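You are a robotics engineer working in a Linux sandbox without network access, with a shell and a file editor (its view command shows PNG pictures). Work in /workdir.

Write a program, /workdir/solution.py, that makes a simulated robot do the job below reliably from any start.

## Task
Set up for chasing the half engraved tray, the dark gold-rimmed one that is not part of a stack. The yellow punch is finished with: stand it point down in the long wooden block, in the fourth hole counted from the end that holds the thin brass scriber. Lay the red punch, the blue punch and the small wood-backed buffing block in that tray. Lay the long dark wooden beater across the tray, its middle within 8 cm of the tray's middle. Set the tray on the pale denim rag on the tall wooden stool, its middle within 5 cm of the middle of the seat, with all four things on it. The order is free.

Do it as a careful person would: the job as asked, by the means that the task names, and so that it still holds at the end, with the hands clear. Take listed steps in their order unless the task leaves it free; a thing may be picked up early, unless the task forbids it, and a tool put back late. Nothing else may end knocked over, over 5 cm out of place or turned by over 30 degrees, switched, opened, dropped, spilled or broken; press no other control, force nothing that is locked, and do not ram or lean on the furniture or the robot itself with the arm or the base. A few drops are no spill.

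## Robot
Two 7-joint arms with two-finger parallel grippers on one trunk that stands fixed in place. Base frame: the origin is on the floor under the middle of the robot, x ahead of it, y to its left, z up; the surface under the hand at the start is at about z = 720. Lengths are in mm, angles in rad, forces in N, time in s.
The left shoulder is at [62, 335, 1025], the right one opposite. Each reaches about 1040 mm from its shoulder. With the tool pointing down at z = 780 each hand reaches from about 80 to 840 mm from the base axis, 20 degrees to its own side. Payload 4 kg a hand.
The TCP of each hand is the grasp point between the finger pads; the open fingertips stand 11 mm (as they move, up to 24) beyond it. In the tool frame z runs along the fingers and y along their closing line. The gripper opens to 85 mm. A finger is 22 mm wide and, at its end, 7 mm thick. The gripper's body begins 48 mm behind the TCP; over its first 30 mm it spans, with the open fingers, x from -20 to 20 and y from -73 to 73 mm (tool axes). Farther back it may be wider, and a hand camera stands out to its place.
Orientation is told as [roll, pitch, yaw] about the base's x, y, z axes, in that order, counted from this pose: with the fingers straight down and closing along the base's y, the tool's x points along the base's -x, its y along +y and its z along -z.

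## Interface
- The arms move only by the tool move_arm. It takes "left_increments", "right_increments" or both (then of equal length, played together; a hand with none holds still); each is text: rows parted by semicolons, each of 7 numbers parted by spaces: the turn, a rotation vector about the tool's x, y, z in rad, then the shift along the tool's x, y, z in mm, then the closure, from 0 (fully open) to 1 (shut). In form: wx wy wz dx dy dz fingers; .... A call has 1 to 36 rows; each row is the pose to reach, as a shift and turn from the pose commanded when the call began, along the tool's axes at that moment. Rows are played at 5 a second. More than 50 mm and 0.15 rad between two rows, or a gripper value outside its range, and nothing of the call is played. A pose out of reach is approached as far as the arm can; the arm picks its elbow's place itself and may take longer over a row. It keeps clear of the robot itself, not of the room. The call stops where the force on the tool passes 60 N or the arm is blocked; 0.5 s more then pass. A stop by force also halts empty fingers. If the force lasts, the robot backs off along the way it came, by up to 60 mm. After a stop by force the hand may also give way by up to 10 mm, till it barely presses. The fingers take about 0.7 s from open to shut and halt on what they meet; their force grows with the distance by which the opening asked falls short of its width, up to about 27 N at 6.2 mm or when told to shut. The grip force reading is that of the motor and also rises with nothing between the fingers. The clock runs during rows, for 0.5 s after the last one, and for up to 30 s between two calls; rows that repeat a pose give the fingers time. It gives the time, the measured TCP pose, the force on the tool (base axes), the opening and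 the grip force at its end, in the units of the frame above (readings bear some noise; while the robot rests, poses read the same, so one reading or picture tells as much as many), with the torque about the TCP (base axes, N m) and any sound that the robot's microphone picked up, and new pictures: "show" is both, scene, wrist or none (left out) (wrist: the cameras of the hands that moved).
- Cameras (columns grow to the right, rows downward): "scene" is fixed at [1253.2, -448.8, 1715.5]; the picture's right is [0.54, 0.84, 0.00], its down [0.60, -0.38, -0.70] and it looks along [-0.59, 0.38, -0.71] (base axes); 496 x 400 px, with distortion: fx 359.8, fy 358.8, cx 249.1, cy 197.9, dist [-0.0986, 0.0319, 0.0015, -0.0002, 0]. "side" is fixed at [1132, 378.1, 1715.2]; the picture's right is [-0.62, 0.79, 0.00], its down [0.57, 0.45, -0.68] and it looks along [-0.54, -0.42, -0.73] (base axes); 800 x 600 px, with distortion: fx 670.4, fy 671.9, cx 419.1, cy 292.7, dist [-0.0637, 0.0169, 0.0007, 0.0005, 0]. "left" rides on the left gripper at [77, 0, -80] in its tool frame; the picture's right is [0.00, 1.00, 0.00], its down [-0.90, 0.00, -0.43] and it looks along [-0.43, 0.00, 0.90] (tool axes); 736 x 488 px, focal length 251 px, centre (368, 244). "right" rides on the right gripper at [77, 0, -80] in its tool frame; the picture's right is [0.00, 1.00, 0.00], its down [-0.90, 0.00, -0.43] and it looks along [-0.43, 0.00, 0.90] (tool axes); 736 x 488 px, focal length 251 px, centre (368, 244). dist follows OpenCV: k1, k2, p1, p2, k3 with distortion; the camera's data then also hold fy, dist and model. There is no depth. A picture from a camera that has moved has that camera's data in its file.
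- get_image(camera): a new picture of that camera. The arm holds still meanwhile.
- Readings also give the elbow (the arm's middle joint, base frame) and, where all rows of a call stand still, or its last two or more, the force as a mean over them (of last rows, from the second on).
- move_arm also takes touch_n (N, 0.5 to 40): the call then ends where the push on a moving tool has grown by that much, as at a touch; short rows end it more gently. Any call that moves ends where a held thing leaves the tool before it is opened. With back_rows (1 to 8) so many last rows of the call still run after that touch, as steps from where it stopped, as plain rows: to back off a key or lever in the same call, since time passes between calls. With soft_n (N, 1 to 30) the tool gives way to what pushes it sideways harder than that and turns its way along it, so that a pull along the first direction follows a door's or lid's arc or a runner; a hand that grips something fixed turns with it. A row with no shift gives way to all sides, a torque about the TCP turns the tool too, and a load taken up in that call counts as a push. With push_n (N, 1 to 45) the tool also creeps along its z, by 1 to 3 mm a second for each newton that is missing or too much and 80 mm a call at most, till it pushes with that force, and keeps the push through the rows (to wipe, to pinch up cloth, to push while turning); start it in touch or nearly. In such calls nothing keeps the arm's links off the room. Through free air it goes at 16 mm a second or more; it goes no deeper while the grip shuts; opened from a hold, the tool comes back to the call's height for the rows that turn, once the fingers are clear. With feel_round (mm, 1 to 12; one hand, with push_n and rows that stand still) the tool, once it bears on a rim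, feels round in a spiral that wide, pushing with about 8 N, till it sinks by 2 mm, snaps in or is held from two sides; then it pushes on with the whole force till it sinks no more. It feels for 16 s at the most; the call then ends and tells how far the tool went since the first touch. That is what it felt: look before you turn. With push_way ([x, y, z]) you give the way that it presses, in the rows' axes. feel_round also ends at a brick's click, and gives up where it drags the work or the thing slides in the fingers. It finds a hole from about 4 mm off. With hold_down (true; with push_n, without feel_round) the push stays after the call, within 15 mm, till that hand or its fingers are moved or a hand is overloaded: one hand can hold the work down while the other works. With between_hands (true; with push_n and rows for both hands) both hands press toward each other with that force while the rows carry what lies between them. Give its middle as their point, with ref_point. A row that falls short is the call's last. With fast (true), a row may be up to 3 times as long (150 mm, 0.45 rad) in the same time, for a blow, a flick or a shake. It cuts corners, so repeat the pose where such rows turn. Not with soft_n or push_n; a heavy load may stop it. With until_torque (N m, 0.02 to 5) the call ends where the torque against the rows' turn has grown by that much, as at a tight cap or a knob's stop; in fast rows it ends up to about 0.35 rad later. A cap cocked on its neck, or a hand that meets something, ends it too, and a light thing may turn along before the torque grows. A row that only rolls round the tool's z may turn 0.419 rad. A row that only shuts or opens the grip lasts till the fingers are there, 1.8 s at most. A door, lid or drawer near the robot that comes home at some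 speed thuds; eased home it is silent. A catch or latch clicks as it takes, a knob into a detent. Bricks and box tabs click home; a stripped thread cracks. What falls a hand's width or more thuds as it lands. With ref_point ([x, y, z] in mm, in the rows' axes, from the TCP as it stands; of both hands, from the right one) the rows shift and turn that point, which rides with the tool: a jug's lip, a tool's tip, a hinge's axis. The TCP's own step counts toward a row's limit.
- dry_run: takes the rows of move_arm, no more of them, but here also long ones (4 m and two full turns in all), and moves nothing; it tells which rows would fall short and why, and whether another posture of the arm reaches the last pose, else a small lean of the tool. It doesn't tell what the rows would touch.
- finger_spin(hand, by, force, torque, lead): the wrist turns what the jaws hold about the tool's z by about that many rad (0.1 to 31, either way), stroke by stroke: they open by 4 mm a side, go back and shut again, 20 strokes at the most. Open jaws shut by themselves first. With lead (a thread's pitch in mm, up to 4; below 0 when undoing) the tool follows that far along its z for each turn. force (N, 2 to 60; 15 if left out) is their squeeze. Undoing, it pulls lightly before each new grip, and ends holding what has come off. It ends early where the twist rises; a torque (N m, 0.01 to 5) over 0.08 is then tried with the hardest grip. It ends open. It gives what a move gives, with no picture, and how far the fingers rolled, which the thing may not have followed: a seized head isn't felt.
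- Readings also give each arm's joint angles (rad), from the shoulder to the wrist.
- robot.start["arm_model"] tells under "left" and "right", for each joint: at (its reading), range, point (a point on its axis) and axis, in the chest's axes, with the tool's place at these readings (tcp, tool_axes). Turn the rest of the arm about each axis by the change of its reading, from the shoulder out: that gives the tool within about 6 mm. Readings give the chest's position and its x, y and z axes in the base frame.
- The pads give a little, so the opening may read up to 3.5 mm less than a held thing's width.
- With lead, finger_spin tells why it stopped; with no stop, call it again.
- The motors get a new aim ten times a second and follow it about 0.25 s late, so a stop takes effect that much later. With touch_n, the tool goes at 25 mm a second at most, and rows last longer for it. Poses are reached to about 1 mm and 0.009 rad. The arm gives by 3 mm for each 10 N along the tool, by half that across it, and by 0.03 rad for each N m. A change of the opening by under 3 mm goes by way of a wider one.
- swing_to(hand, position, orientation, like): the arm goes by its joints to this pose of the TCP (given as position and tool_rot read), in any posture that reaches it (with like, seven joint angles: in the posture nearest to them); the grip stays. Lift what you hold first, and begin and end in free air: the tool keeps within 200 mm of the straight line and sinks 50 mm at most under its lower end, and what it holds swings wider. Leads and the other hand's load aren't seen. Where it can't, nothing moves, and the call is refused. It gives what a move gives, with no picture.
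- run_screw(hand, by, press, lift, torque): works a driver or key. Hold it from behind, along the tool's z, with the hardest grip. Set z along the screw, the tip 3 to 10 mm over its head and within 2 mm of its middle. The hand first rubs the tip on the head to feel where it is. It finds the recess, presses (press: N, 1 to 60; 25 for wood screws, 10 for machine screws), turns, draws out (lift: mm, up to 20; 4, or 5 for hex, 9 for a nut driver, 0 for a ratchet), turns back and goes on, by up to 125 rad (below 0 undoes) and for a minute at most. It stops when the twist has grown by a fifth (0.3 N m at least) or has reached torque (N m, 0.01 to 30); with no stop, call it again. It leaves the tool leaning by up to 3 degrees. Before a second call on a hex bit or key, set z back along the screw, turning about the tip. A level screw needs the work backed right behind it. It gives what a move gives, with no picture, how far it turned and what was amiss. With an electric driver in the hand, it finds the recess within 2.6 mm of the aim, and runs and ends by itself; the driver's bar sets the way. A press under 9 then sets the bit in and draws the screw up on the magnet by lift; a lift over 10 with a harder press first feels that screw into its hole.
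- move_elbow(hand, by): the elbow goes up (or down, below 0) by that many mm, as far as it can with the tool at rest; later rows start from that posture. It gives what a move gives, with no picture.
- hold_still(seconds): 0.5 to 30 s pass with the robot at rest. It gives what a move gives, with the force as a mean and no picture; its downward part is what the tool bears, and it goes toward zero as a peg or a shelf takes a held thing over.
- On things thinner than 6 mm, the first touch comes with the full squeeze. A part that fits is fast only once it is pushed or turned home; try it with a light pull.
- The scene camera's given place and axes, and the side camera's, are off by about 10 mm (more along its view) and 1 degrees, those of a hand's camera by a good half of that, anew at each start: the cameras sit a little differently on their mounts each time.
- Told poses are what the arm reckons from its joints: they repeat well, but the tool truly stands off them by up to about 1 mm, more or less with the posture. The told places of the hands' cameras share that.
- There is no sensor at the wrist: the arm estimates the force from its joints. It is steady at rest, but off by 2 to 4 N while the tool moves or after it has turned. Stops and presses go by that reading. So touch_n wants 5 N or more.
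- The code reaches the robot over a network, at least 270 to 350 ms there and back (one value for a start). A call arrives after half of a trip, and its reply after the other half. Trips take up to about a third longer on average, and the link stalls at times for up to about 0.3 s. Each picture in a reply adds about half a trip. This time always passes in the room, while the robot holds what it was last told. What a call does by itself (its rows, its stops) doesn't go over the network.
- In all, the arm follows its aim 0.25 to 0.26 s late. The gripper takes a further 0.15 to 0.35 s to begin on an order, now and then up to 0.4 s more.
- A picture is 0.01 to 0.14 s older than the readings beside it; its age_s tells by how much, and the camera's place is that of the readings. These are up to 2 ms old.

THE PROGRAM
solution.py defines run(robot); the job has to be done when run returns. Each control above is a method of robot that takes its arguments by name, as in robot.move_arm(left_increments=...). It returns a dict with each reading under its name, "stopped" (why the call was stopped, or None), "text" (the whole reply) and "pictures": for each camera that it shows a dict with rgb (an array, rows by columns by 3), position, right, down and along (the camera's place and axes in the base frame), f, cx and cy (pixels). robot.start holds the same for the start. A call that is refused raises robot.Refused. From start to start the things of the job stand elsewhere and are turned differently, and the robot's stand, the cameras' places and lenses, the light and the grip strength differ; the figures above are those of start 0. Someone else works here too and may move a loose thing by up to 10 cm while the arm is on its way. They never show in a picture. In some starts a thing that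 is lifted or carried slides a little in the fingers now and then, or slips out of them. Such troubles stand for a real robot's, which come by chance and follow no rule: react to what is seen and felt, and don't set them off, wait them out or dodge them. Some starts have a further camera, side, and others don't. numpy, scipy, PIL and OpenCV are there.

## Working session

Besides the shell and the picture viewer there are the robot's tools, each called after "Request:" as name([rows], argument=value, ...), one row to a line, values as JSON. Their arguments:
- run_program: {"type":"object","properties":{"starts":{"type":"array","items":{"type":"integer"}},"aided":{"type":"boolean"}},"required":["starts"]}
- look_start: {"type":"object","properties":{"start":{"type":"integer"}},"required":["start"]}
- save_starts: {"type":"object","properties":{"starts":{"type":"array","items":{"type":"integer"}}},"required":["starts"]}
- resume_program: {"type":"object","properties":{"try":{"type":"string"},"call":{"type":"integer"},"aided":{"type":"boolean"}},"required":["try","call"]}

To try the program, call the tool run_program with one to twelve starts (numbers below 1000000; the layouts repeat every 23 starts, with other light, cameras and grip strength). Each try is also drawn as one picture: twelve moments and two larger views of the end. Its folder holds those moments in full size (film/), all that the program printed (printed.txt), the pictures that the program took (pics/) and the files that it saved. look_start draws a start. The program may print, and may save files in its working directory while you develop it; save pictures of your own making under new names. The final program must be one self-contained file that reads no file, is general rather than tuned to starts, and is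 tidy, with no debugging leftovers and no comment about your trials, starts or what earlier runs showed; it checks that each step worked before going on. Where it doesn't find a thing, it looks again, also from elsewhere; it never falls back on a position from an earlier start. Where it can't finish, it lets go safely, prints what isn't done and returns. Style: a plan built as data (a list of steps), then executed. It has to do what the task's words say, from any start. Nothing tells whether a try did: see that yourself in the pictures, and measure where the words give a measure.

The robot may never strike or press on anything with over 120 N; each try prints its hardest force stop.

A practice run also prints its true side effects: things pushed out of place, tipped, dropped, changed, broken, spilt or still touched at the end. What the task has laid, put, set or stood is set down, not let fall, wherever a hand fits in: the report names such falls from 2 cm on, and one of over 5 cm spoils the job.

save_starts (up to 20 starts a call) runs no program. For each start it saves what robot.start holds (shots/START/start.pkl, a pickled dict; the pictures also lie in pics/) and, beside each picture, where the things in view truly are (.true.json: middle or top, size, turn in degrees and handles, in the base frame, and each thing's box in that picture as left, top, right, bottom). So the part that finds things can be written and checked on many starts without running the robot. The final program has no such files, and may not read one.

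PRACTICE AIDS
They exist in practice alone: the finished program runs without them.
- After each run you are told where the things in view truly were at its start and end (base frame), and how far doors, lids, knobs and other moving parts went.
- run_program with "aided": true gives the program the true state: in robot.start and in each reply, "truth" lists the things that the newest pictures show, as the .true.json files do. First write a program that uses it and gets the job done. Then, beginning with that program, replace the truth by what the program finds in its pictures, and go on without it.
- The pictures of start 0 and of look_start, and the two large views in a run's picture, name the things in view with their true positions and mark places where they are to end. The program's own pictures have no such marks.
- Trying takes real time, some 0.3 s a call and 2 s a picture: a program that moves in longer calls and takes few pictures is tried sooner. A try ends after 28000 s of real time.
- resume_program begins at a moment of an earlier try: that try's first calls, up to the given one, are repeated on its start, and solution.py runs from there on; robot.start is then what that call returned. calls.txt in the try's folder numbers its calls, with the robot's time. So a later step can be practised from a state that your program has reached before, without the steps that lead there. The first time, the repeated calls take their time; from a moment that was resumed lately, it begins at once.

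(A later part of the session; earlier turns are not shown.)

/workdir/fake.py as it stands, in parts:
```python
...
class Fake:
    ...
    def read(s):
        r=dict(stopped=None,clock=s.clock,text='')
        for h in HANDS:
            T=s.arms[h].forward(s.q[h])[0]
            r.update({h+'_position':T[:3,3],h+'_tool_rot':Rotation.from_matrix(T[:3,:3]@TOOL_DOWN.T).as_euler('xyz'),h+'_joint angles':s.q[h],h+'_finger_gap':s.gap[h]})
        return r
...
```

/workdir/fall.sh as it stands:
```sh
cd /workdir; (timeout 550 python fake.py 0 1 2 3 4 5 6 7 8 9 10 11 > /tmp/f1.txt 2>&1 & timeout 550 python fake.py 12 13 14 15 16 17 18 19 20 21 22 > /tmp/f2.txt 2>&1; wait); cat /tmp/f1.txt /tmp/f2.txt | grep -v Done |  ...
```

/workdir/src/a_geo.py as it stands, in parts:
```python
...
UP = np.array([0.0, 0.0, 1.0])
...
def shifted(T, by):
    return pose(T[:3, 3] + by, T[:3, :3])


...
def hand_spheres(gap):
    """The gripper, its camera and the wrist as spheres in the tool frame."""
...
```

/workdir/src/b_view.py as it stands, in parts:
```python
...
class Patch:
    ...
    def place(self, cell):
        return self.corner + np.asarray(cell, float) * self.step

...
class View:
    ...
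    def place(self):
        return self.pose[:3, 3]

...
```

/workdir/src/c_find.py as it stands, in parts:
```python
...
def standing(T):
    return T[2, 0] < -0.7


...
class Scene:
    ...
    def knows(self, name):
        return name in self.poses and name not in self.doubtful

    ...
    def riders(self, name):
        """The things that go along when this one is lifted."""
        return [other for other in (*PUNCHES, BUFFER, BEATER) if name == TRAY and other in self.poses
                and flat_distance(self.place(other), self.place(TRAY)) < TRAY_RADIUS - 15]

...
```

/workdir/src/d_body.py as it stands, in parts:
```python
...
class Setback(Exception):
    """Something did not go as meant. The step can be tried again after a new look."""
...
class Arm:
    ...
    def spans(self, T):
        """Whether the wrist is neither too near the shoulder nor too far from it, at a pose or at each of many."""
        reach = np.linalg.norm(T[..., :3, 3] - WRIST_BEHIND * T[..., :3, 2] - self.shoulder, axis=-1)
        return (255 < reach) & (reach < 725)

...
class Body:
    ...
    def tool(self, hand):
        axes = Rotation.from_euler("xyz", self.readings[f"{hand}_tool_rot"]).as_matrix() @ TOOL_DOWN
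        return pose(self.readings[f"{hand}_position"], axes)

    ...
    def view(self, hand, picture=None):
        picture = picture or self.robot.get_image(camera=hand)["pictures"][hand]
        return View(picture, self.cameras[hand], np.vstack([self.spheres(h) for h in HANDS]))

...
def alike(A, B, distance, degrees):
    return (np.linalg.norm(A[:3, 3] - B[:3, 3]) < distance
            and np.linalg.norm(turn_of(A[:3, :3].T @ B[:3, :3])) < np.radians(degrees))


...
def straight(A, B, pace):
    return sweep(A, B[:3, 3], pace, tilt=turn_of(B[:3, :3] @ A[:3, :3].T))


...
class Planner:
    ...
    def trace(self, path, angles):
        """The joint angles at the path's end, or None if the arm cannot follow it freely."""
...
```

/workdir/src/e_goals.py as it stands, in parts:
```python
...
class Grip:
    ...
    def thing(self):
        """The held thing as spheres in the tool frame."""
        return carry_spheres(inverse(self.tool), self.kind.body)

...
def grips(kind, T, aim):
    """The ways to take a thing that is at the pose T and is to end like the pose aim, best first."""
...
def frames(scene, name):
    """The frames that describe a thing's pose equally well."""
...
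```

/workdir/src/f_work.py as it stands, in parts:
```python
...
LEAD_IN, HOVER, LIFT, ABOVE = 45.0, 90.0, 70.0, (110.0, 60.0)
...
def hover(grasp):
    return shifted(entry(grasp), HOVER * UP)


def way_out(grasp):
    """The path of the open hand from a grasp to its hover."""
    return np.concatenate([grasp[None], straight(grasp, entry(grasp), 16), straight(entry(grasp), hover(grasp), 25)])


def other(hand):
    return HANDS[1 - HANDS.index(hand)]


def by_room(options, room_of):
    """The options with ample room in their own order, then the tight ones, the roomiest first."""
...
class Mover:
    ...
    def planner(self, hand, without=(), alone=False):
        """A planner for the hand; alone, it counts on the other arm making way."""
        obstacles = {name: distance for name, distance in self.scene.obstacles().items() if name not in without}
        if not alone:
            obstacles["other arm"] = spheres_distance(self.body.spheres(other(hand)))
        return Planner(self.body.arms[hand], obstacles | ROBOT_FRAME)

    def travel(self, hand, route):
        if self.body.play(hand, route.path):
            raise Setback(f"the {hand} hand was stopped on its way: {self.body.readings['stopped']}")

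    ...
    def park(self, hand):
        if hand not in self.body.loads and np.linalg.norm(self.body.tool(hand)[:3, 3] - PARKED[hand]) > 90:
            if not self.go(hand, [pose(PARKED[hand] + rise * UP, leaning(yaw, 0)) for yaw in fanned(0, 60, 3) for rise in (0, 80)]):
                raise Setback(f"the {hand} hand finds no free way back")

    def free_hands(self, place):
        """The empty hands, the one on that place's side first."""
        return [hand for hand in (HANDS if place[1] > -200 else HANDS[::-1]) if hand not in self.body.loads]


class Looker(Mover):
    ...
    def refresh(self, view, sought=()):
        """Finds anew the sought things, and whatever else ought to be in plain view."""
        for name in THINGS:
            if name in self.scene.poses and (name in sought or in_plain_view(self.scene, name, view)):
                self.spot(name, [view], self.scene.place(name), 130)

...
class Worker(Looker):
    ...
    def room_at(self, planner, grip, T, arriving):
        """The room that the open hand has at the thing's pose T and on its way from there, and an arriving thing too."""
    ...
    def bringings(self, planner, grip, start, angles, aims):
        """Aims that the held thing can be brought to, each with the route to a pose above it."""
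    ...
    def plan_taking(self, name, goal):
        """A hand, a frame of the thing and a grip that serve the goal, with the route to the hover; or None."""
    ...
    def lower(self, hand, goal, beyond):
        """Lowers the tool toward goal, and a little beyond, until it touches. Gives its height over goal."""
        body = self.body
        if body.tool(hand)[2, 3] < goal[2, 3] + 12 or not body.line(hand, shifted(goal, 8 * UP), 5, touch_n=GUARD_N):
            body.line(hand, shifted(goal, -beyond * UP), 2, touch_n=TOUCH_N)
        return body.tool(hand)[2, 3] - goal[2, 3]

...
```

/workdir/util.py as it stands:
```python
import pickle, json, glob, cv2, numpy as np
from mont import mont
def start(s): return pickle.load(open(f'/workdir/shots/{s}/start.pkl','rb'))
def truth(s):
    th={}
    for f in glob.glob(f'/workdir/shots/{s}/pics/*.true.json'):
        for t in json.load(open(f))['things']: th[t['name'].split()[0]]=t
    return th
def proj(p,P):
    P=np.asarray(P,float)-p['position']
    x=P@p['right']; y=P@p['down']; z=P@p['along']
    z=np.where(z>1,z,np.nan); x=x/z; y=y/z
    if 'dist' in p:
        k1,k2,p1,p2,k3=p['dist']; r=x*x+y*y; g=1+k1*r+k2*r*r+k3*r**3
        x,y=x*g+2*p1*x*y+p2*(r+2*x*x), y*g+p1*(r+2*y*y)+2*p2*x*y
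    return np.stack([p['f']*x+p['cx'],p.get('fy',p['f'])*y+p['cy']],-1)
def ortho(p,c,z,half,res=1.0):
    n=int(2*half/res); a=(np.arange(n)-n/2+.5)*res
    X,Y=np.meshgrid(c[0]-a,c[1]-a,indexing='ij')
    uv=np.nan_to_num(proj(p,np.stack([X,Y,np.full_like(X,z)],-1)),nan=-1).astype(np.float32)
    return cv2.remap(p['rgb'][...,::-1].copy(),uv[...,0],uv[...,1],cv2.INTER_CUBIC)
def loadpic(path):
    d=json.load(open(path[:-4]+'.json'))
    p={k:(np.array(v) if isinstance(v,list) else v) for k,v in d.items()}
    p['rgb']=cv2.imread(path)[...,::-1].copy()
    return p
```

```bash
cd /workdir; cat src/f_work.py
```

```text
# ------------------------------------------------------------------ looking and handling

CAMERA_PLACE, CAMERA_AXIS = vec(77, 0, -80), unit(vec(-0.43, 0, 0.9))     # in the tool frame
TABLE_MIDDLE, TABLE_REACH = vec(560, 0, NOMINAL_TABLE), vec(380, 750)
PARKED = {"left": vec(350, 430, 1100), "right": vec(350, -430, 1100)}

# Poses high above everything from which the bench is surveyed: hand, place, yaw and lean of the tool.
OUTLOOKS = [
    ("right", (380, -420, 1130), 90, 20),
    ("left", (400, 230, 1200), -90, 20),
    ("left", (540, 300, 1300), -10, 50),
    ("left", (600, 40, 1300), 15, 50),
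]
FURTHER_OUTLOOKS = [
    ("left", (400, 420, 1250), 20, 30),
    ("left", (520, 480, 1320), 30, 55),
    ("right", (450, -560, 1200), -30, 25),
    ("right", (560, -250, 1320), 10, 55),
    ("right", (450, -100, 1200), 40, 25),
]

AMPLE_ROOM, LEAST_ROOM = 8.0, 1.5
LEAD_IN, HOVER, LIFT, ABOVE = 45.0, 90.0, 70.0, (110.0, 60.0)
GUARD_N, TOUCH_N = 9, 6


class Impasse(Setback):
    """There is no way to do a step as things stand."""


def entry(grasp):
    return grasp @ pose((0, 0, -LEAD_IN))


def hover(grasp):
    return shifted(entry(grasp), HOVER * UP)


def way_out(grasp):
    """The path of the open hand from a grasp to its hover."""
    return np.concatenate([grasp[None], straight(grasp, entry(grasp), 16), straight(entry(grasp), hover(grasp), 25)])


def other(hand):
    return HANDS[1 - HANDS.index(hand)]


def by_room(options, room_of):
    """The options with ample room in their own order, then the tight ones, the roomiest first."""
    tight = []
    for option in options:
        room = room_of(option)
        if room >= AMPLE_ROOM:
            yield option
        elif room >= LEAST_ROOM:
            tight.append((room, option))
    yield from (option for _, option in sorted(tight, key=lambda pair: -pair[0]))


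class Mover:
    """Moves the hands through free air."""

    def __init__(self, robot):
        self.body, self.scene = Body(robot), Scene()

    def planner(self, hand, without=(), alone=False):
        """A planner for the hand; alone, it counts on the other arm making way."""
        obstacles = {name: distance for name, distance in self.scene.obstacles().items() if name not in without}
        if not alone:
            obstacles["other arm"] = spheres_distance(self.body.spheres(other(hand)))
        return Planner(self.body.arms[hand], obstacles | ROBOT_FRAME)

    def travel(self, hand, route):
        if self.body.play(hand, route.path):
            raise Setback(f"the {hand} hand was stopped on its way: {self.body.readings['stopped']}")

    def go(self, hand, goals):
        """Takes the empty hand to the first of the goals that it can get to. False if there is none."""
        planner, start = self.planner(hand), self.body.tool(hand)
        clear = (goal for goal in goals if planner.arm.spans(goal) and planner.room(goal[None], hand_spheres(OPEN)) > 25)
        route = next(filter(None, (planner.route(start, goal, self.body.angles(hand)) for goal in itertools.islice(clear, 12))), None)
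        if route:
            self.travel(hand, route)
        return bool(route)

    def park(self, hand):
        if hand not in self.body.loads and np.linalg.norm(self.body.tool(hand)[:3, 3] - PARKED[hand]) > 90:
            if not self.go(hand, [pose(PARKED[hand] + rise * UP, leaning(yaw, 0)) for yaw in fanned(0, 60, 3) for rise in (0, 80)]):
                raise Setback(f"the {hand} hand finds no free way back")

    def free_hands(self, place):
        """The empty hands, the one on that place's side first."""
        return [hand for hand in (HANDS if place[1] > -200 else HANDS[::-1]) if hand not in self.body.loads]


class Looker(Mover):
    """Keeps the scene up to date."""

    def view_from(self, hand, goals):
        """A view from the first of the tool poses that the hand can get to, or None."""
        self.body.openings[hand] = OPEN
        return self.body.view(hand) if self.go(hand, goals) else None

    def outlooks(self, poses):
        """Views from those of the poses that a free hand can get to."""
        for hand, place, yaw, lean in poses:
            if hand not in self.body.loads:
                if flat_distance(place, self.body.tool(other(hand))[:3, 3]) < 300:
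                    self.park(other(hand))
                view = self.view_from(hand, [pose(vec(*place) + rise * UP, leaning(yaw, lean)) for rise in (0, 60)])
                if view:
                    yield view

    def look(self, place, distance=320, turned=0):
        """A view of a place from above, as steep as a free hand can manage."""
        for hand in self.free_hands(place):
            self.park(other(hand))
            outward, goals = bearing(place - self.body.arms[hand].shoulder), []
            for lean, farther, yaw in itertools.product((25, 42, 58), (0, 70), fanned(outward + turned, 30, 5)):
                axes = leaning(yaw, lean)
                goals.append(pose(place - axes @ (CAMERA_PLACE + (distance + farther) * CAMERA_AXIS), axes))
            view = self.view_from(hand, goals)
            if view:
                return view
        raise Setback("no hand can get a view of the place")

    def spot(self, name, views, near, reach):
        """Finds a thing in the views and notes its pose. If it is not there, its old pose is in doubt."""
        scene = self.scene
        sighting, old = find(scene, name, views, near, reach), scene.poses.get(name)
        if sighting is None:
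            scene.doubtful.add(name)
            return False
        scene.doubtful.discard(name)
        score, kind, T = sighting
        if name == BLOCK and old is not None:
            T = T @ level((0, 0, 0), 0 if old[:3, 0] @ T[:3, 0] > 0 else 180)
            scene.block_read &= alike(old, T, 15, 10)
            if alike(old, T, 6, 3) and score < scene.scores[name] - 0.02:
                return True     # the clearer sighting stands
        scene.scores[name], scene.kinds[name], scene.poses[name] = score, kind, T
        return True

    def refresh(self, view, sought=()):
        """Finds anew the sought things, and whatever else ought to be in plain view."""
        for name in THINGS:
            if name in self.scene.poses and (name in sought or in_plain_view(self.scene, name, view)):
                self.spot(name, [view], self.scene.place(name), 130)

    def search(self, name):
        """Makes sure of a thing's pose: looks where it was last, from several sides, then everywhere."""
        if self.scene.knows(name):
            return
        if name in self.scene.poses:
            near = self.scene.place(name)
            for distance, turned, reach in ((320, 0, 150), (400, -80, 300), (400, 80, 300)):
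                view = self.look(near, distance, turned)
                self.refresh(view)
                if self.spot(name, [view], near, reach):
                    return
        if name == SEAT or not any(self.spot(name, [view], TABLE_MIDDLE, TABLE_REACH) for view in self.outlooks(OUTLOOKS + FURTHER_OUTLOOKS)):
            raise Impasse(f"the {name} is nowhere to be seen")

    def study_block(self):
        """Looks closely at the block, to tell its ends apart and see what stands in it."""
        scene, views = self.scene, []
        for turned in (-50, 0, -100, 50):
            self.search(BLOCK)
            views.append(self.look(scene.place(BLOCK), 290, turned))
            self.refresh(views[-1], [BLOCK])
            for name in PUNCHES:
                if not scene.knows(name):
                    self.spot(name, views[-1:], scene.place(BLOCK), 150)
            scene.block_read = scene.knows(BLOCK) and read_block(scene, views[-2:])
            if scene.block_read:
                return views
        raise Setback("the scriber's end of the block cannot be told")

    def note_seat(self, views):
        found = find_seat(views)
        if found:
            self.scene.poses[SEAT], self.scene.seat_half = found
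        return bool(found)

    def survey(self):
        """Calibrates the hand cameras on the table top and finds the furniture and the things."""
        scene, body = self.scene, self.body
        views = [body.view(hand, body.robot.start["pictures"][hand]) for hand in HANDS]
        views += self.outlooks(OUTLOOKS)
        scene.table = calibrate(views, scene.table)
        scene.stacks, further = find_stacks(scene, views), self.outlooks(FURTHER_OUTLOOKS)
        while not self.note_seat(views[::-1]) and (view := next(further, None)):
            views.append(view)
        for name in THINGS:
            self.spot(name, views[:4], TABLE_MIDDLE, TABLE_REACH)
        if SEAT in scene.poses:
            views.append(self.look(scene.place(SEAT), 380))
        views += self.study_block()
        scene.table = calibrate(views, scene.table)
        self.note_seat(views[::-1])
        self.refresh(views[-1], [BLOCK])
        self.search(TRAY)
        scene.bare = scene.place(TRAY)


class Worker(Looker):
    """Takes things and puts them down."""

    def supports(self, kind, T):
        """What a thing rests on, or stands in, at the pose T."""
        centres, radii, obstacles = carry(T, kind.body[:, :3]), kind.body[:, 3], self.scene.obstacles()

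        def bears(distance):
            near = distance(centres) - radii
            return (near < 0).any() if standing(T) else ((near < 4) & (distance(centres + UP) - radii > near + 0.6)).any()
        return [name for name in ("table", TRAY, BLOCK, SEAT) if name != kind.name and name in obstacles and bears(obstacles[name])]

    def room_at(self, planner, grip, T, arriving):
        """The room that the open hand has at the thing's pose T and on its way from there, and an arriving thing too."""
        grasp = T @ grip.tool
        if not planner.arm.spans(way_out(grasp)[:1 + 3 if arriving else None]).all():
            return -np.inf
        supports = self.supports(grip.kind, T)
        room = planner.room(way_out(shifted(grasp, 4 * UP))[:6], hand_spheres(grip.opening), supports)
        return min(room, planner.room(grasp[None], grip.thing(), supports)) if arriving and not standing(T) else room

    def bringings(self, planner, grip, start, angles, aims):
        """Aims that the held thing can be brought to, each with the route to a pose above it."""
        for aim in itertools.islice(by_room(aims, lambda aim: self.room_at(planner, grip, aim, True)), 6):
            grasp = aim @ grip.tool
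            for above in (shifted(grasp, height * UP) for height in ABOVE):
                route = planner.route(start, above, angles, grip)
                if route and planner.trace(np.concatenate([straight(above, grasp, 40), way_out(grasp)[1:4]]), route.angles) is not None:
                    yield aim, route
                    break

    def plan_taking(self, name, goal):
        """A hand, a frame of the thing and a grip that serve the goal, with the route to the hover; or None."""
        scene, body = self.scene, self.body
        aims, hands = goal.aims(scene, name), self.free_hands(scene.place(name))
        around = {hand: self.planner(hand, [name, *scene.riders(name)], alone=True) for hand in hands}
        useful = [(hand, grip) for hand in hands for grip in grips(scene.kinds[name], scene.poses[name], aims[0])
                  if body.arms[hand].spans(np.array(aims) @ grip.tool).any()]
        options = [(hand, T, grip) for hand, grip in useful for T in frames(scene, name)]
        at_hand = [(hand, T, grip) for hand, T, grip in options if alike(body.tool(hand), hover(T @ grip.tool), 20, 7)]
        for some in (at_hand, options):
            for hand, T, grip in itertools.islice(by_room(some, lambda o: self.room_at(around[o[0]], o[2], o[1], False)), 14):
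                grasp = T @ grip.tool
                lifted = shifted(grasp, LIFT * UP)
                route = self.planner(hand, alone=True).route(body.tool(hand), hover(grasp), body.angles(hand))
                angles = route and around[hand].trace(np.concatenate([way_out(grasp)[::-1], straight(grasp, lifted, 25)]), route.angles)
                if angles is not None and next(self.bringings(around[hand], grip, lifted, angles, aims), None):
                    return hand, T, grip, route
        return None

    def lower(self, hand, goal, beyond):
        """Lowers the tool toward goal, and a little beyond, until it touches. Gives its height over goal."""
        body = self.body
        if body.tool(hand)[2, 3] < goal[2, 3] + 12 or not body.line(hand, shifted(goal, 8 * UP), 5, touch_n=GUARD_N):
            body.line(hand, shifted(goal, -beyond * UP), 2, touch_n=TOUCH_N)
        return body.tool(hand)[2, 3] - goal[2, 3]

    def withdraw(self, hand, opening):
        """Opens the fingers and takes the hand away from what is between them."""
        body = self.body
        body.fingers(hand, opening)
        grasp = body.tool(hand)
        rise = [hover(grasp)] if body.arms[hand].spans(hover(grasp)) else []
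        body.play(hand, np.concatenate([straight(grasp, entry(grasp), 10), *(straight(entry(grasp), T, 25) for T in rise)]))

    def close_on(self, hand, T, grip):
        """Brings the open fingers round the thing and shuts them. False if they did not get it."""
        body, grasp = self.body, T @ grip.tool
        if body.line(hand, entry(grasp), 20):
            return False
        if grip.name in PUNCHES and not standing(T):
            # The pads reach a lying punch's middle only just above the ground, so that is felt for.
            if body.line(hand, shifted(grasp, 9 * UP), 5, touch_n=GUARD_N) or self.lower(hand, grasp, 10) > 5:
                return False
            body.line(hand, shifted(body.tool(hand), 2.3 * UP), 5)
        elif body.line(hand, grasp, 5, touch_n=GUARD_N) and not alike(body.tool(hand), grasp, 6, 5):
            return False
        body.fingers(hand, SHUT)
        return any(abs(body.gap(hand) - width) < min(6, 0.7 * width) for width in (grip.width, *np.multiply(grip.kind.half, 2)))

    def take(self, name, goal):
        """Picks the thing up in a way that serves the goal. Gives the hand, or None if there is no such way."""
        scene, body = self.scene, self.body
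        plan = self.plan_taking(name, goal)
        if plan is None:
            return None
        hand, T, grip, route = plan
        self.park(other(hand))
        body.openings[hand] = grip.opening
        self.travel(hand, route)
        self.refresh(body.view(hand), [name])
        plan = scene.knows(name) and self.plan_taking(name, goal)
        if not plan or plan[0] != hand or not alike(body.tool(hand), hover(plan[1] @ plan[2].tool), 20, 7):
            raise Setback(f"the {name} is not where it was seen before")
        hand, T, grip, _ = plan
        body.openings[hand] = grip.opening
        if not self.close_on(hand, T, grip):
            scene.doubtful.add(name)
            self.withdraw(hand, grip.opening)
            raise Setback(f"the fingers did not get the {name}")
        grip = replace(grip, width=body.gap(hand), opening=min(body.gap(hand) + grip.opening - grip.width, OPEN))
        body.loads[hand] = Load(grip, T, {rider: inverse(T) @ scene.poses.pop(rider) for rider in scene.riders(name)})
        del scene.poses[name]
        body.line(hand, shifted(body.tool(hand), LIFT * UP), 6 if name == TRAY else 12)
        return hand

    def unload(self, hand, T):
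        """Notes that the hand's load has gone to the pose T, which a look has yet to confirm."""
        load = self.body.loads.pop(hand)
        for name, relative in {load.grip.name: np.eye(4), **load.riders}.items():
            self.scene.poses[name] = T @ relative
            self.scene.doubtful.add(name)

    def carry_to(self, hand, goal):
        """Brings the load above an aim of the goal, confirmed by a picture from there. Gives that aim."""
        scene, body, grip = self.scene, self.body, self.body.loads[hand].grip
        for looks in range(4):
            aims, start = goal.aims(scene, grip.name), body.tool(hand)
            below = [aim for aim in aims if any(alike(start, shifted(aim @ grip.tool, height * UP), 9, 5) for height in ABOVE)]
            for some in (below, aims):
                choices = list(itertools.islice(self.bringings(self.planner(hand), grip, start, body.angles(hand), some), 2))
                if choices:
                    break
            else:
                raise Setback(f"there is no free way for the {grip.name}")
            aim, route = min(choices, key=lambda choice: choice[1].cost() + 0.2 * (choice is not choices[0]))
            if looks and some is below:
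                return aim
            self.travel(hand, route)
            if goal.support in (None, SEAT):
                return aim
            self.refresh(body.view(hand), [goal.support])
            self.search(goal.support)
        raise Setback(f"the place for the {grip.name} keeps changing")

    def set_down(self, hand, aim):
        """Lowers the load until it rests. False if it did not come to rest at about the aim's height."""
        grasp = aim @ self.body.loads[hand].grip.tool
        height = self.lower(hand, grasp, 16)
        if height > 8:      # an end that hangs low touches first
            height = self.lower(hand, grasp, 16)
        return -14 < height < 16

    def insert(self, hand, aim):
        """Lowers the held punch into the hole, feeling for the way in. False if it does not go in."""
        body, grasp = self.body, aim @ self.body.loads[hand].grip.tool

        def probe(trial):
            """Goes over to the trial just above where the tool is, then down. Gives the height it stops at."""
            height = min(body.tool(hand)[2, 3] - grasp[2, 3] + 4, HOLE_DEPTH + 12)
            body.line(hand, shifted(body.tool(hand), 4 * UP), 5)
            body.line(hand, shifted(trial, height * UP), 12)
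            body.line(hand, shifted(trial, -6 * UP), 2.5, touch_n=TOUCH_N)
            return body.tool(hand)[2, 3] - grasp[2, 3]

        # A punch that has turned in the fingers has its point farther out or in.
        for outward, aside in ((0, 0), (7, 0), (-7, 0), (0, 5), (0, -5), (14, 0), (-14, 0), (21, 0), (-21, 0)):
            mouth = shifted(grasp, aim[:3, :3] @ (0, aside, outward))
            first = probe(mouth)
            if first < HOLE_DEPTH - 12:
                break
        else:
            return False
        # With the point in, the sleeve may still catch on the hole's edge.
        height = first
        for angle in range(0, 360, 135 // 3):
            if height < max(3.5, first - 6):
                break
            height = probe(shifted(mouth, 2.8 * heading(3 * angle)))
        return height < 18

    def put(self, hand, goal):
        body, grip = self.body, self.body.loads[hand].grip
        aim = self.carry_to(hand, goal)
        if not (self.insert if standing(aim) else self.set_down)(hand, aim):
            body.line(hand, shifted(body.tool(hand), 50 * UP), 8)
            raise Setback(f"the {grip.name} did not come to rest where it should")
        self.unload(hand, aim)
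        self.scene.fallen.discard(grip.name)
        self.withdraw(hand, grip.opening)

    def empty_hands(self):
        """Sets down what the hands still hold, and notes what has slipped from them."""
        scene, body = self.scene, self.body
        for hand, load in list(body.loads.items()):
            grip = load.grip
            for goal in (Back(load.origin), Aside()):
                if hand in body.loads and grip.fills(body.gap(hand)):
                    with contextlib.suppress(Setback):
                        self.put(hand, goal)
            if hand in body.loads:
                T = body.tool(hand) @ inverse(grip.tool)
                T = scene.resting(grip.kind, vec(*T[:2, 3], bearing(T[:3, 0]))[None])[0]
                self.unload(hand, T)
                scene.fallen.add(grip.name)
                if grip.fills(body.gap(hand)):
                    self.lower(hand, pose((*body.tool(hand)[:2, 3], scene.table), body.tool(hand)[:3, :3]), 0)
                    self.withdraw(hand, grip.opening)

    def perform(self, name, goal):
        """Brings one thing to its goal, by way of a free place if no grip serves both ends, and looks at the result."""
        scene = self.scene
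        self.search(goal.support)
        self.search(name)
        if not scene.block_read:
            self.study_block()
        if is_done(scene, name, goal):
            return
        for stage in (goal, Aside()):
            hand = self.take(name, stage)
            if hand:
                self.put(hand, stage)
                self.refresh(self.look(scene.place(name), 380 if name in (TRAY, BEATER) else 300), [name])
                return
        raise Impasse(f"no hand can bring the {name} to its place")


# ------------------------------------------------------------------ the job

# The blue punch leaves the block first, to make room for the fingers at the fourth hole. The beater
# is laid on last, because a pinch on the rim cannot bear its weight as well.
PLAN = [
    (BLUE, InTray(ideal=(45, -42))),
    (YELLOW, InHole(number=4)),
    (RED, InTray(ideal=(52, 0))),
    (BUFFER, InTray(ideal=(27, 62))),
    (TRAY, OnSeat(within=35)),
    (BEATER, AcrossTray(within=60)),
]
ATTEMPTS = 12


def is_done(scene, name, goal):
    """A thing that fell is not done even where it fell into its place: it is to be set down there."""
    return scene.knows(name) and scene.knows(goal.support) and name not in scene.fallen and goal.met(scene, name)


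def attempt(worker, action, *arguments):
    """Runs an action. Gives None, or the setback after telling it and emptying the hands."""
    try:
        return action(*arguments)
    except Setback as setback:
        print(f"Setback: {setback}.")
        with contextlib.suppress(Setback):
            worker.empty_hands()
        return setback


def execute(worker, plan):
    """Always takes up the first step that is not done. One at an impasse waits until another is done."""
    attempts, waiting = collections.Counter(), set()
    while steps := [(name, goal) for name, goal in plan
                    if not is_done(worker.scene, name, goal) and attempts[name] < ATTEMPTS and name not in waiting]:
        name, goal = steps[0]
        attempts[name] += 1
        if isinstance(attempt(worker, worker.perform, name, goal), Impasse):
            waiting.add(name)
        elif is_done(worker.scene, name, goal):
            waiting.clear()


def run(robot):
    worker = Worker(robot)
    if any(attempt(worker, worker.survey) is None for _ in range(2)):
        execute(worker, PLAN)
    for hand in HANDS:
        attempt(worker, worker.park, hand)
    left_over = [f"Not done: the {name} was not seen to {goal.words}." for name, goal in PLAN if not is_done(worker.scene, name, goal)]
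    print("\n".join(left_over) or "Done.")
```

```bash
cd /workdir; cat log.py fake.py lg.py dev.py t8.py
```

```text
# ---- development logging (not part of the final program)
import time as _time, pickle as _pickle
np.set_printoptions(precision=1, suppress=True, linewidth=200)
_LOG = open('log.txt', 'w', buffering=1)
_KEY = {YELLOW: 'yellow', RED: 'red', BLUE: 'blue', BUFFER: 'felt', BEATER: 'wooden', TRAY: 'half'}
_S = dict(truth={}, calls=0, views=[])
def _log(*a): print(*a, file=_LOG)
def _truth(r):
    T = r.get('truth')
    if T:
        T = T['things'] if isinstance(T, dict) else T
        _S['truth'] = {t['name'].split()[0]: t for t in T}
class _Spy:
    def __init__(s, robot): s.r = robot; s.start = robot.start; s.Refused = robot.Refused; _truth(robot.start)
    def get_image(s, **kw):
        r = s.r.get_image(**kw); _S['calls'] += 1; _truth(r)
        _log('  #%d pic %s' % (_S['calls'], kw['camera']), *['%s%s/%s/%s' % (k[:3], np.array(t['centre']), t.get('yaw'), t.get('tilt')) for k, t in _S['truth'].items() if 'centre' in t and k in _KEY.values()]); return r
    def __getattr__(s, name):
        def call(**kw):
            r = getattr(s.r, name)(**kw); _S['calls'] += 1
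            h = kw.get('hand') or ('left' if 'left_increments' in kw else 'right')
            extra = [l for l in r['text'].split('\n') if l and not l.startswith(('clock', 'left_', 'right_', 'chest'))]
            _log('  #%d %s t=%.0f %s n=%d%s p=%s F=%s gap=%.1f gf=%.0f q=%s %s' % (_S['calls'], name[:4], r['clock'], h[0], kw.get(h + '_increments', '').count(';') + 1, ' touch' if 'touch_n' in kw else '', np.array(r[h + '_position']), np.array(r[h + '_wrist_force']), r[h + '_finger_gap'], r[h + '_finger_force'], ' '.join('%.2f' % v for v in r[h + '_joint angles']), ' | '.join(e[:90] for e in extra)))
            return r
        return call
def _wrap(cls, name, before=None, after=None):
    f = getattr(cls, name)
    def g(s, *a, **k):
        if before: before(s, *a, **k)
        try: r = f(s, *a, **k)
        except Setback as e:
            if name in ('perform', 'survey', 'empty_hands'): _log('SETBACK', e)
            raise
        if after: after(s, r, *a, **k)
        return r
    setattr(cls, name, g)
def _spot(s, r, name, views, near, reach):
    T = s.scene.poses.get(name); t = _S['truth'].get(_KEY.get(name))
    e = ''
    if r and t and len(views) == 1: e = 'err=%s yaw %.0f' % (T[:3, 3] - t['centre'], (bearing(T[:3, 0]) - t['yaw'] + 90) % 180 - 90 if name in (RED, BUFFER, BEATER) else 0)
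    _log('    spot %s %s %.2f %s %s %s' % (name[:6], 'ok' if r else 'MISSING', find.score, T[:3, 3] if r else '', ('standing' if standing(T) else '%.0f' % bearing(T[:3, 0])) if r else '', e))
_wrap(Looker, 'spot', after=_spot)
_wrap(Looker, 'survey', after=lambda s, r: _log('SURVEY table %.1f seat %s %s stacks %s tools %d mounts %s' % (s.scene.table, s.scene.poses.get(SEAT, np.eye(4))[:3, 3], np.array(s.scene.seat_half or 0), s.scene.stacks, len(s.scene.tools), [c.mount * (1, 1, 1, 1e3, 1e3, 1e3) for c in s.body.cameras.values()])))
_wrap(Worker, 'perform', before=lambda s, n, g: _log('STEP', n, 'cpu=%.0f' % _time.process_time()))
_wrap(Worker, 'empty_hands')
_wrap(Worker, 'close_on', after=lambda s, r, h, T, g: _log('  CLOSE', g.name, r, 'tool-grasp', s.body.tool(h)[:3, 3] - (T @ g.tool)[:3, 3], 'z', s.body.tool(h)[:3, 2] * 100))
_wrap(Worker, 'lower', after=lambda s, r, *a: _log('  LOWER %.1f' % r))
_wrap(Worker, 'carry_to', after=lambda s, r, *a: _log('  AIM', r[:3, 3], '%.0f' % bearing(r[:3, 0])))
_wrap(Worker, 'insert', after=lambda s, r, h, aim: _log('  INSERT', r, s.body.tool(h)[:3, 3] - (aim @ s.body.loads[h].grip.tool)[:3, 3]))
def _travel(s, hand, route):
    path = route.path
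    if path is not None:
        q = s.body.angles(hand)
        for T in path: q, _ = s.body.arms[hand].follow(T, q)
        _S['q'] = q
_wrap(Mover, 'travel', before=_travel, after=lambda s, r, h, p: _log('  TRAVEL rows %d qdiff %.2f' % (len(p.path), np.abs(_S['q'] - s.body.angles(h)).max())))
_run = run
def run(robot):
    _run(_Spy(robot)); _log('END cpu=%.0f' % _time.process_time())
import glob, sys, time, pickle
exec(''.join(open(f).read() for f in sorted(glob.glob('/workdir/src/[a-f]_*.py'))))
from util import truth, start
np.set_printoptions(precision=2,suppress=True,linewidth=170)
class Fake:
    class Refused(Exception): pass
    def __init__(s,n):
        s.start=start(n); s.arms={h:Arm(s.start,h) for h in HANDS}; s.q={h:vec(*s.start[h+'_joint angles']) for h in HANDS}
        for a in s.arms.values(): a.limits=a.limits+np.outer(JOINT_MARGINS,(-1,1))*0.7
        s.gap={h:85. for h in HANDS}; s.clock=0; s.calls=0; s.width=0; s.start=dict(s.start,**s.read()); s.qs=[]
    def read(s):
        r=dict(stopped=None,clock=s.clock,text='')
        for h in HANDS:
            T=s.arms[h].forward(s.q[h])[0]
            r.update({h+'_position':T[:3,3],h+'_tool_rot':Rotation.from_matrix(T[:3,:3]@TOOL_DOWN.T).as_euler('xyz'),h+'_joint angles':s.q[h],h+'_finger_gap':s.gap[h]})
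        return r
    def move_arm(s,touch_n=None,**kw):
        s.calls+=1
        for h in HANDS:
            if h+'_increments' in kw:
                rows=np.array([r.split() for r in kw[h+'_increments'].split(';')],float); T0=s.arms[h].forward(s.q[h])[0]; prev=np.eye(4)
                for r in rows:
                    D=pose(r[3:6],turn(r[:3])); assert alike(prev,D,50,8.59),(prev,D); prev=D
                    q,ok=s.arms[h].follow(T0@D,s.q[h])
                    if not ok: print('   LIMIT',h,q); 
                    s.q[h]=q
                s.gap[h]=max(85*(1-r[6]),s.width if r[6]==1 else 0); s.clock+=0.2*len(rows)+0.85
        return s.read()
def setup(w,n,jig=None):
    sc=w.scene; T=truth(n); C=vec(*T['half']['centre'])
    sc.poses={TRAY:level(C),BLOCK:level(C+(0,300,0),90),YELLOW:level(T['yellow']['centre'],0),RED:level(C+(-188,220,-14.5),0),BLUE:upright(C+(0,360,35),0),
      BUFFER:level(T['felt']['centre'],T['felt']['yaw']),BEATER:level(T['wooden']['centre'],T['wooden']['yaw']),SEAT:level(C+(402,222,335),28)}
    sc.seat_half=(190,115); sc.stacks=[vec(C[0]+133,C[1]+625,1010)]; sc.block_read=True; sc.bare=C
    sc.tools=[pose((-100,0,21-34),turn(np.radians([0,10,0])))@upright((0,0,79),0),upright((-60,0,39),0)]
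    if jig: jig(sc)
class W(Worker):
    def survey(s):
        list(s.outlooks(OUTLOOKS))
        setup(s,N,JIG); s.look(s.scene.place(SEAT),380); s.look(s.scene.place(BLOCK),290,-50)
    def refresh(s,view,sought=()): s.scene.doubtful.clear()
    def spot(s,name,*a): s.scene.doubtful.discard(name); return True
    def lower(s,hand,goal,beyond): s.body.line(hand,goal,5); return 0
    def close_on(s,hand,T,grip):
        s.body.robot.width=grip.width; r=Worker.close_on(s,hand,T,grip); z=s.body.tool(hand)[:3,2]
        LOG.append('%s %s az%.0f/l%.0f'%(grip.name[:4],hand[0],bearing(s.body.tool(hand)[:3,0] if z[2]<-0.99 else z),np.degrees(np.arccos(min(1,-z[2])))))
        if VERB: print('  take',LOG[-1],T[:3,3],s.body.angles(hand),'t=%.0f cpu=%.1f'%(s.body.robot.clock,time.time()-T0))
        return r
    def unload(s,hand,T):
        z=s.body.tool(hand)[:3,2]; pass
        LOG.append('>%.0f'%bearing(s.body.tool(hand)[:3,0] if z[2]<-0.99 else z))
        if VERB: print('  put ',T[:3,3],LOG[-1],carry(inverse(level(s.scene.place(TRAY),pinch_side(s.scene))),T[:3,3]) if TRAY in s.scene.poses else '',s.body.angles(hand),'t=%.0f cpu=%.1f'%(s.body.robot.clock,time.time()-T0))
        Worker.unload(s,hand,T)
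Body.view=lambda *a:1
RealWorker=Worker
def go(n,jig=None,verb=False):
    global N,JIG,VERB,LOG,T0,Worker
    N,JIG,VERB,LOG,T0=n,jig,verb,[],time.time(); r=Fake(n)
    g=dict(globals(),Worker=W); import types; types.FunctionType(run.__code__,g)(r)
    print(n,'t=%.0f calls=%d cpu=%.0f'%(r.clock,r.calls,time.time()-T0),*LOG)
if __name__=='__main__':
    a=list(map(int,sys.argv[1:]))
    for n in a: go(n,verb=len(a)==1)
import sys,re
# lg.py run pattern before after : compact view of a log
L=open(f'/workdir/runs/{sys.argv[1]}/log.txt').read().split('\n')
pat,b,a=sys.argv[2],int(sys.argv[3]),int(sys.argv[4]); keep=sys.argv[5].split(',') if len(sys.argv)>5 else []
def short(l):
    l=re.sub(r'(left|right) joints allow.*?\]( \| )?','',l); l=re.sub(r' +',' ',l).replace('[ ','[')
    if 'q' not in keep: l=re.sub(r' q=[-\d. ]+',' ',l)
    if ' pic ' in l: l=' '.join(l.split(' ')[:4])+' '+' '.join(m for m in re.findall(r'[a-z]{3}\[[^\]]*\]/\S+',l) if m[:3] in keep)
    if 'spot' in l and keep and not any(k in l for k in [{'fel':'buff','woo':'beat','hal':'tray','blo':'punch  '}.get(k,k) for k in keep if k!='q']): return None
    return l[:170]
idx=sorted({j for i,l in enumerate(L) if re.search(pat,l) for j in range(max(0,i-b),min(len(L),i+a+1))})
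for k,j in enumerate(idx):
    if k and j!=idx[k-1]+1 and a+b: print('..')
    s=short(L[j])
    if s and not s.startswith(' TRAVEL'): print(s)
import glob, json, os, time, sys, re
exec(''.join(open(f).read() for f in sorted(glob.glob('/workdir/src/[a-c]_*.py'))))
from util import truth, loadpic
from mont import mont
np.set_printoptions(precision=2,suppress=True,linewidth=170)
CAM=pose((77,0,-80),np.column_stack([(0,1,0),unit(vec(-0.9,0,-0.43)),unit(vec(-0.43,0,0.9))]))
def load(run,names=None,gap=85):
    cams={'left':Camera(),'right':Camera()}; mounts={h:c.mount for h,c in cams.items()}; out=[]
    for f in sorted(glob.glob(f'/workdir/runs/{run}/pics/*_left.png')+glob.glob(f'/workdir/runs/{run}/pics/*_right.png')):
        p=loadpic(f); h='left' if 'left' in f else 'right'
        told=pose(p['position'],np.column_stack([p[k] for k in ('right','down','along')]))
        v=View(p,cams[h],carry_spheres(told@inverse(CAM),hand_spheres(gap))); v.hand=h; v.name=os.path.basename(f)[:-4]; out.append(v)
    return out,mounts
def bgr(a): return np.clip(a[...,::-1],0,255).astype(np.uint8).copy()
STARTS=[0,5,6,7,8,9,10,11,12,13,14,15]

import pickle
def loadcal(s):
    vs,m=load(f'009_start{s}'); tab,mm=pickle.load(open('/workdir/cal.pkl','rb'))[s]
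    for h in m: m[h][:]=mm[h]
    for v in vs: v.mask()
    return vs[:-2],tab
def top(v,c,z,half,step):
    P=Patch(c,half,step); im,seen=v.sample(P.at_height(z),v.rgb); im=im.copy(); im[~seen]=im[~seen]*0.5+vec(70,0,70)
    return bgr(im)
from dev import *
vs,m=load('011_start0'); print([v.name for v in vs[:8]])
tab=calibrate(vs[:6],720.); print(tab)
for sub in ([4,5],[0,4,5],[1,4,5],[2,4,5],[3,4,5],[5,4,3,2,1,0]):
    r=find_seat([vs[i] for i in sub]); print(sub,r and (r[0][:3,3],r[1]))
ims=[top(vs[i],(932,122),1076,260,1.6) for i in range(6)]
sc=Scene(); b=[]
for v in vs:
    for c in ((299,220,737),):
        u=v.project(vec(*c)); d=np.linalg.norm(v.place-c)
        if 40<u[0]<700 and 40<u[1]<450 and v.sample(vec(*c)[None,None],v.grey)[1].all() and int(v.name[:3])<130:
            b.append(cv2.resize(bgr(cv2.getRectSubPix(v.rgb,(80,80),tuple(u))),(327,327),interpolation=cv2.INTER_CUBIC))
mont(ims+b[:12],6,'v/a.png',1)
```

```bash
cd /workdir; python t8.py; timeout 300 python fake.py 12 | uniq -c | head -30
```

```text
['000_left', '000_right', '002_right', '005_left', '007_left', '010_left', '013_left', '016_left']
718.783108630506
[4, 5] (array([ 931.61,  132.48, 1073.  ]), (195.63368225097656, 128.0255584716797))
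[0, 4, 5] (array([ 931.61,  132.48, 1073.  ]), (195.63368225097656, 128.0255584716797))
[1, 4, 5] (array([ 931.61,  132.48, 1073.  ]), (195.63368225097656, 128.0255584716797))
[2, 4, 5] (array([ 931.61,  132.48, 1073.  ]), (195.63368225097656, 128.0255584716797))
[3, 4, 5] (array([ 931.61,  132.48, 1073.  ]), (195.63368225097656, 128.0255584716797))
[5, 4, 3, 2, 1, 0] (array([ 930.91,  132.55, 1073.  ]), (195.2172088623047, 127.59394836425781))
      1   take blue l az-45/l72 [530. 260. 776.] [-1.33  1.71 -1.06  2.25  0.29 -0.23  1.66] t=28 cpu=1.5
      1   put  [550.3  -41.89 737.5 ] >-66 [ 45.  -42.   -3.5] [ 0.2   0.98 -0.59  1.57 -2.49 -0.5   0.11] t=49 cpu=2.3
      1   take yell l az-0/l18 [ 502. -100.  737.] [ 0.73  0.93 -0.32  1.49  0.82  0.71  1.61] t=74 cpu=3.6
      1   put  [530. 220. 776.] >-60 [ 292.85 -128.99   35.  ] [-1.14  1.52 -0.91  2.07 -1.13  0.28  3.02] t=97 cpu=4.4
      1   take red  l az-0/l0 [342.  120.  726.5] [ 0.63  0.66 -0.01  2.18  0.03  0.3  -0.66] t=114 cpu=4.9
      1   put  [509.04 -52.41 737.5 ] >-66 [52.   0.  -3.5] [ 0.56  0.99 -0.29  1.28  0.31  0.91  0.24] t=125 cpu=5.3
      1   take buff l az-146/l0 [346. 225. 737.] [ 0.05  0.67 -0.4   2.32  0.92  0.31  1.28] t=141 cpu=5.8
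      1   put  [ 462.38 -100.28  748.  ] >-66 [27. 62.  7.] [ 0.66  0.99 -0.32  1.28  0.33  0.92  0.11] t=153 cpu=6.2
      1   take tray l az-66/l53 [ 530. -100.  741.] [ 0.05  1.02 -0.2   2.26  0.83 -0.87  1.83] t=170 cpu=6.8
      1   put  [ 932.  122. 1097.] >-39  [-0.22  0.67 -0.29  1.12  2.54 -0.72 -0.51] t=192 cpu=7.0
      1   take beat l az-42/l58 [ 401. -430.  735.] [ 1.09  1.33 -0.52  1.21  2.2   0.85 -2.16] t=212 cpu=7.9
      1 Setback: there is no free way for the beater.
      1   put  [ 401. -430.  735.] >-42 [ 326.72  692.76 -362.  ] [ 1.09  1.33 -0.52  1.21  2.2   0.84 -2.16] t=221 cpu=8.5
      1   take beat l az-42/l58 [ 401. -430.  735.] [ 1.14  1.3  -0.41  1.21  2.15  0.79 -2.21] t=251 cpu=10.1
      1 Setback: there is no free way for the beater.
      1   put  [ 401. -430.  735.] >-42 [ 326.72  692.76 -362.  ] [ 1.14  1.3  -0.41  1.21  2.15  0.78 -2.21] t=260 cpu=10.7
      1   take beat l az-42/l58 [ 401. -430.  735.] [ 1.11  1.32 -0.47  1.21  2.18  0.82 -2.18] t=283 cpu=12.1
      1 Setback: there is no free way for the beater.
      1   put  [ 401. -430.  735.] >-42 [ 326.72  692.76 -362.  ] [ 1.11  1.32 -0.47  1.21  2.17  0.82 -2.18] t=292 cpu=12.7
      1   take beat l az-42/l58 [ 401. -430.  735.] [ 1.09  1.33 -0.52  1.21  2.2   0.85 -2.16] t=316 cpu=14.1
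      1 Setback: there is no free way for the beater.
      1   put  [ 401. -430.  735.] >-42 [ 326.72  692.76 -362.  ] [ 1.09  1.33 -0.52  1.21  2.2   0.84 -2.16] t=324 cpu=14.7
      1   take beat l az-42/l58 [ 401. -430.  735.] [ 1.14  1.3  -0.41  1.21  2.15  0.79 -2.21] t=352 cpu=16.2
      1 Setback: there is no free way for the beater.
      1   put  [ 401. -430.  735.] >-42 [ 326.72  692.76 -362.  ] [ 1.14  1.3  -0.41  1.21  2.15  0.78 -2.21] t=361 cpu=16.8
      1   take beat l az-42/l58 [ 401. -430.  735.] [ 1.11  1.32 -0.47  1.21  2.18  0.82 -2.18] t=384 cpu=18.1
      1 Setback: there is no free way for the beater.
      1   put  [ 401. -430.  735.] >-42 [ 326.72  692.76 -362.  ] [ 1.11  1.32 -0.47  1.21  2.17  0.82 -2.18] t=393 cpu=18.7
      1   take beat l az-42/l58 [ 401. -430.  735.] [ 1.09  1.33 -0.52  1.21  2.2   0.85 -2.16] t=417 cpu=20.0
      1 Setback: there is no free way for the beater.
```

```bash
cd /workdir; python - <<'E'
import re
p='src/f_work.py'; s=open(p).read()
a=s.index('    def plan_taking(self'); b=s.index('    def lower(self')
s=s[:a]+'''    def plan_taking(self, hand, name, goal, alone=False):
        """A frame of the thing and a grip that serve the goal, with the hand's route to the hover; or None."""
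        scene, body = self.scene, self.body
        aims, start = goal.aims(scene, name), body.tool(hand)
        empty, laden = self.planner(hand, alone=alone), self.planner(hand, [name, *scene.riders(name)], alone)
        options = [(T, grip) for grip in grips(scene.kinds[name], scene.poses[name], aims[0])
                   if empty.arm.spans(np.array(aims) @ grip.tool).any() for T in frames(scene, name)]
        at_hand = [(T, grip) for T, grip in options if alike(start, hover(T @ grip.tool), 20, 7)]
        for some in (at_hand, options):
            for T, grip in itertools.islice(by_room(some, lambda option: self.room_to_take(laden, *option)), 12):
                grasp = T @ grip.tool
                lifted = shifted(grasp, LIFT * UP)
                route = empty.route(start, hover(grasp), body.angles(hand))
                angles = route and laden.trace(np.concatenate([way_out(grasp)[::-1], straight(grasp, lifted, 25)]), route.angles)
                if angles is not None and next(self.bringings(laden, grip, lifted, angles, aims), None):
                    return T, grip, route
        return None

'''+s[b:]
a=s.index('    def room_at(self'); b=s.index('    def bringings(')
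s=s[:a]+'''    def room_to_take(self, planner, T, grip):
        """The room that the open hand has round a thing at the pose T, and on its way there."""
        grasp = T @ grip.tool
        if not planner.arm.spans(way_out(grasp)).all():
            return -np.inf
        return planner.room(way_out(shifted(grasp, 4 * UP))[:6], hand_spheres(grip.opening), self.supports(grip.kind, T))

    def room_to_put(self, planner, T, grip):
        """The room that a thing has at the pose T, and the hand as it opens and leaves."""
        grasp, supports = T @ grip.tool, self.supports(grip.kind, T)
        if not planner.arm.spans(way_out(grasp)[:4]).all():
            return -np.inf
        room = planner.room(way_out(shifted(grasp, 4 * UP))[:6], hand_spheres(grip.opening), supports)
        return room if standing(T) else min(room, planner.room(grasp[None], grip.thing(), supports))

'''+s[b:]
s=s.replace('self.room_at(planner, grip, aim, True)','self.room_to_put(planner, aim, grip)')
a=s.index('        plan = self.plan_taking(name, goal)\n        if plan is None'); b=s.index('        body.openings[hand] = grip.opening\n        if not self.close_on')
s=s[:a]+'''        for hand in self.free_hands(scene.place(name)):
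            if self.plan_taking(hand, name, goal, alone=True):
                self.park(other(hand))
                if plan := self.plan_taking(hand, name, goal):
                    break
        else:
            return None
        _, grip, route = plan
        body.openings[hand] = grip.opening
        self.travel(hand, route)
        self.refresh(body.view(hand), [name])
        plan = scene.knows(name) and self.plan_taking(hand, name, goal)
        if not plan or not alike(body.tool(hand), hover(plan[0] @ plan[1].tool), 20, 7):
            raise Setback(f"the {name} is not where it was seen before")
        T, grip, _ = plan
'''+s[b:]
open(p,'w').write(s)
E
sh fall.sh
```

```text
1 0 t=280 cpu=10 blue l -45/l72 >-66 yell l 0/l18 >-60 red  l 0/l0 >-66 buff l 85/l0 >114 tray l -66/l53 >-39 beat r 177/l0 >135 beat l -45/l58 >-19
1 1 t=266 cpu=9 blue l -45/l72 >120 yell l 0/l18 >-60 red  l -0/l0 >-60 buff l -124/l0 >-60 tray l -62/l53 >-29 beat r -12/l0 >135 beat l -45/l58 >-9
1 2 t=268 cpu=11 blue l 30/l72 >-72 yell l 0/l18 >-60 red  l -0/l0 >-72 buff l 123/l15 >108 tray l -68/l53 >-30 beat r 6/l0 >135 beat l -45/l52 >-20
1 3 t=268 cpu=8 blue l -45/l72 >117 yell l -0/l18 >-60 red  l -0/l0 >-63 buff l -140/l0 >-63 tray l -63/l53 >-24 beat r -165/l0 >135 beat l -45/l58 >-14
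1 4 t=259 cpu=9 blue l -45/l72 >117 yell l -0/l18 >-60 red  l -0/l0 >-63 buff l -4/l0 >-63 tray l -63/l53 >-34 beat r 15/l0 >135 beat l -45/l58 >-14
1 5 t=268 cpu=11 blue l 30/l72 >-72 yell l 0/l18 >-60 red  l -0/l0 >-72 buff l 167/l15 >108 tray l -68/l53 >-30 beat r 0/l0 >-45 beat l -45/l52 >-20
1 6 t=274 cpu=20 blue l -45/l72 >110 yell l 0/l18 >-60 red  l -0/l0 >-70 buff l 177/l15 >-160 tray l -80/l54 >-38 beat r 68/l0 >135 beat l -45/l52 >-15
1 7 t=269 cpu=16 blue l -45/l72 >110 yell l 0/l18 >-60 red  l -0/l0 >-70 buff l 130/l0 >110 tray l -68/l53 >-25 beat r -155/l0 >135 beat l -45/l52 >-15
1 8 t=264 cpu=11 blue l 30/l72 >-72 yell l 0/l18 >-60 red  l -0/l0 >-72 buff l 101/l15 >108 tray l -68/l53 >-30 beat r -42/l0 >-45 beat l -45/l52 >-20
1 9 t=263 cpu=9 blue l -45/l72 >113 yell l 0/l18 >-60 red  l -0/l0 >113 buff l -170/l15 >113 tray l -67/l53 >-20 beat r 145/l0 >135 beat l -45/l45 >-10
1 10 t=270 cpu=10 blue l -45/l72 >120 yell l 0/l18 >-60 red  l -0/l0 >-60 buff l 155/l0 >120 tray l -62/l53 >-29 beat r 7/l0 >-45 beat l -45/l58 >-9
1 11 t=260 cpu=16 blue l -45/l72 >110 yell l 0/l18 >-60 red  l -0/l0 >-70 buff l -55/l0 >-70 tray l -68/l53 >-35 beat r 15/l0 >135 beat l -45/l52 >-15
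1 12 t=275 cpu=13 blue l -45/l72 >-66 yell l -0/l18 >-60 red  l -0/l0 >-66 buff l -146/l0 >-66 tray l -66/l53 >-39 beat r -42/l0 >-45 beat l -45/l58 >-19
1 13 t=276 cpu=9 blue l -45/l72 >113 yell l -0/l18 >-60 red  l -0/l0 >113 buff l 124/l0 >113 tray l -67/l53 >-20 beat r -154/l0 >-45 beat l -45/l45 >-10
1 14 t=272 cpu=11 blue l -45/l72 >-66 yell l -0/l18 >-60 red  l -0/l0 >-66 buff l -125/l0 >-66 tray l -66/l53 >-39 beat r -2/l0 >-45 beat l -45/l58 >-19
1 15 t=271 cpu=20 blue l -45/l72 >110 yell l 0/l18 >-60 red  l -0/l0 >-70 buff l -121/l15 >-70 tray l -80/l54 >-38 beat r -67/l0 >-45 beat l -45/l52 >-15
1 16 t=265 cpu=9 blue l -45/l72 >117 yell l 0/l18 >-60 red  l 0/l0 >-63 buff l 132/l0 >117 tray l -63/l53 >-34 beat r -173/l0 >135 beat l -45/l58 >-14
1 17 t=271 cpu=10 blue l -45/l72 >120 yell l 0/l18 >-60 red  l -0/l0 >-60 buff l -43/l0 >-60 tray l -62/l53 >-29 beat r 29/l0 >135 beat l -45/l58 >-9
1 18 t=267 cpu=9 blue l -45/l72 >120 yell l -0/l18 >-60 red  l -0/l0 >-60 buff l 59/l0 >120 tray l -62/l53 >-29 beat r 161/l0 >135 beat l -45/l58 >-9
1 19 t=280 cpu=11 blue l -45/l72 >-66 yell l -0/l18 >-60 red  l 0/l0 >-66 buff l -140/l0 >-66 tray l -66/l53 >-39 beat r -11/l0 >135 beat l -45/l58 >-19
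1 20 t=271 cpu=10 blue l -45/l72 >113 yell l 0/l18 >-60 red  l 180/l15 >-67 buff l -164/l0 >-67 tray l -67/l53 >-20 beat r -158/l0 >-45 beat l -45/l45 >-10
1 21 t=273 cpu=10 blue l -45/l72 >-66 yell l -0/l18 >-60 red  l -0/l0 >-66 buff l 8/l0 >-66 tray l -66/l53 >-39 beat r 164/l0 >135 beat l -45/l58 >-19
1 22 t=269 cpu=9 blue l -45/l72 >117 yell l -0/l18 >-60 red  l -0/l0 >-63 buff l 59/l0 >117 tray l -63/l53 >-34 beat r -154/l0 >-45 beat l -45/l58 >-14
```

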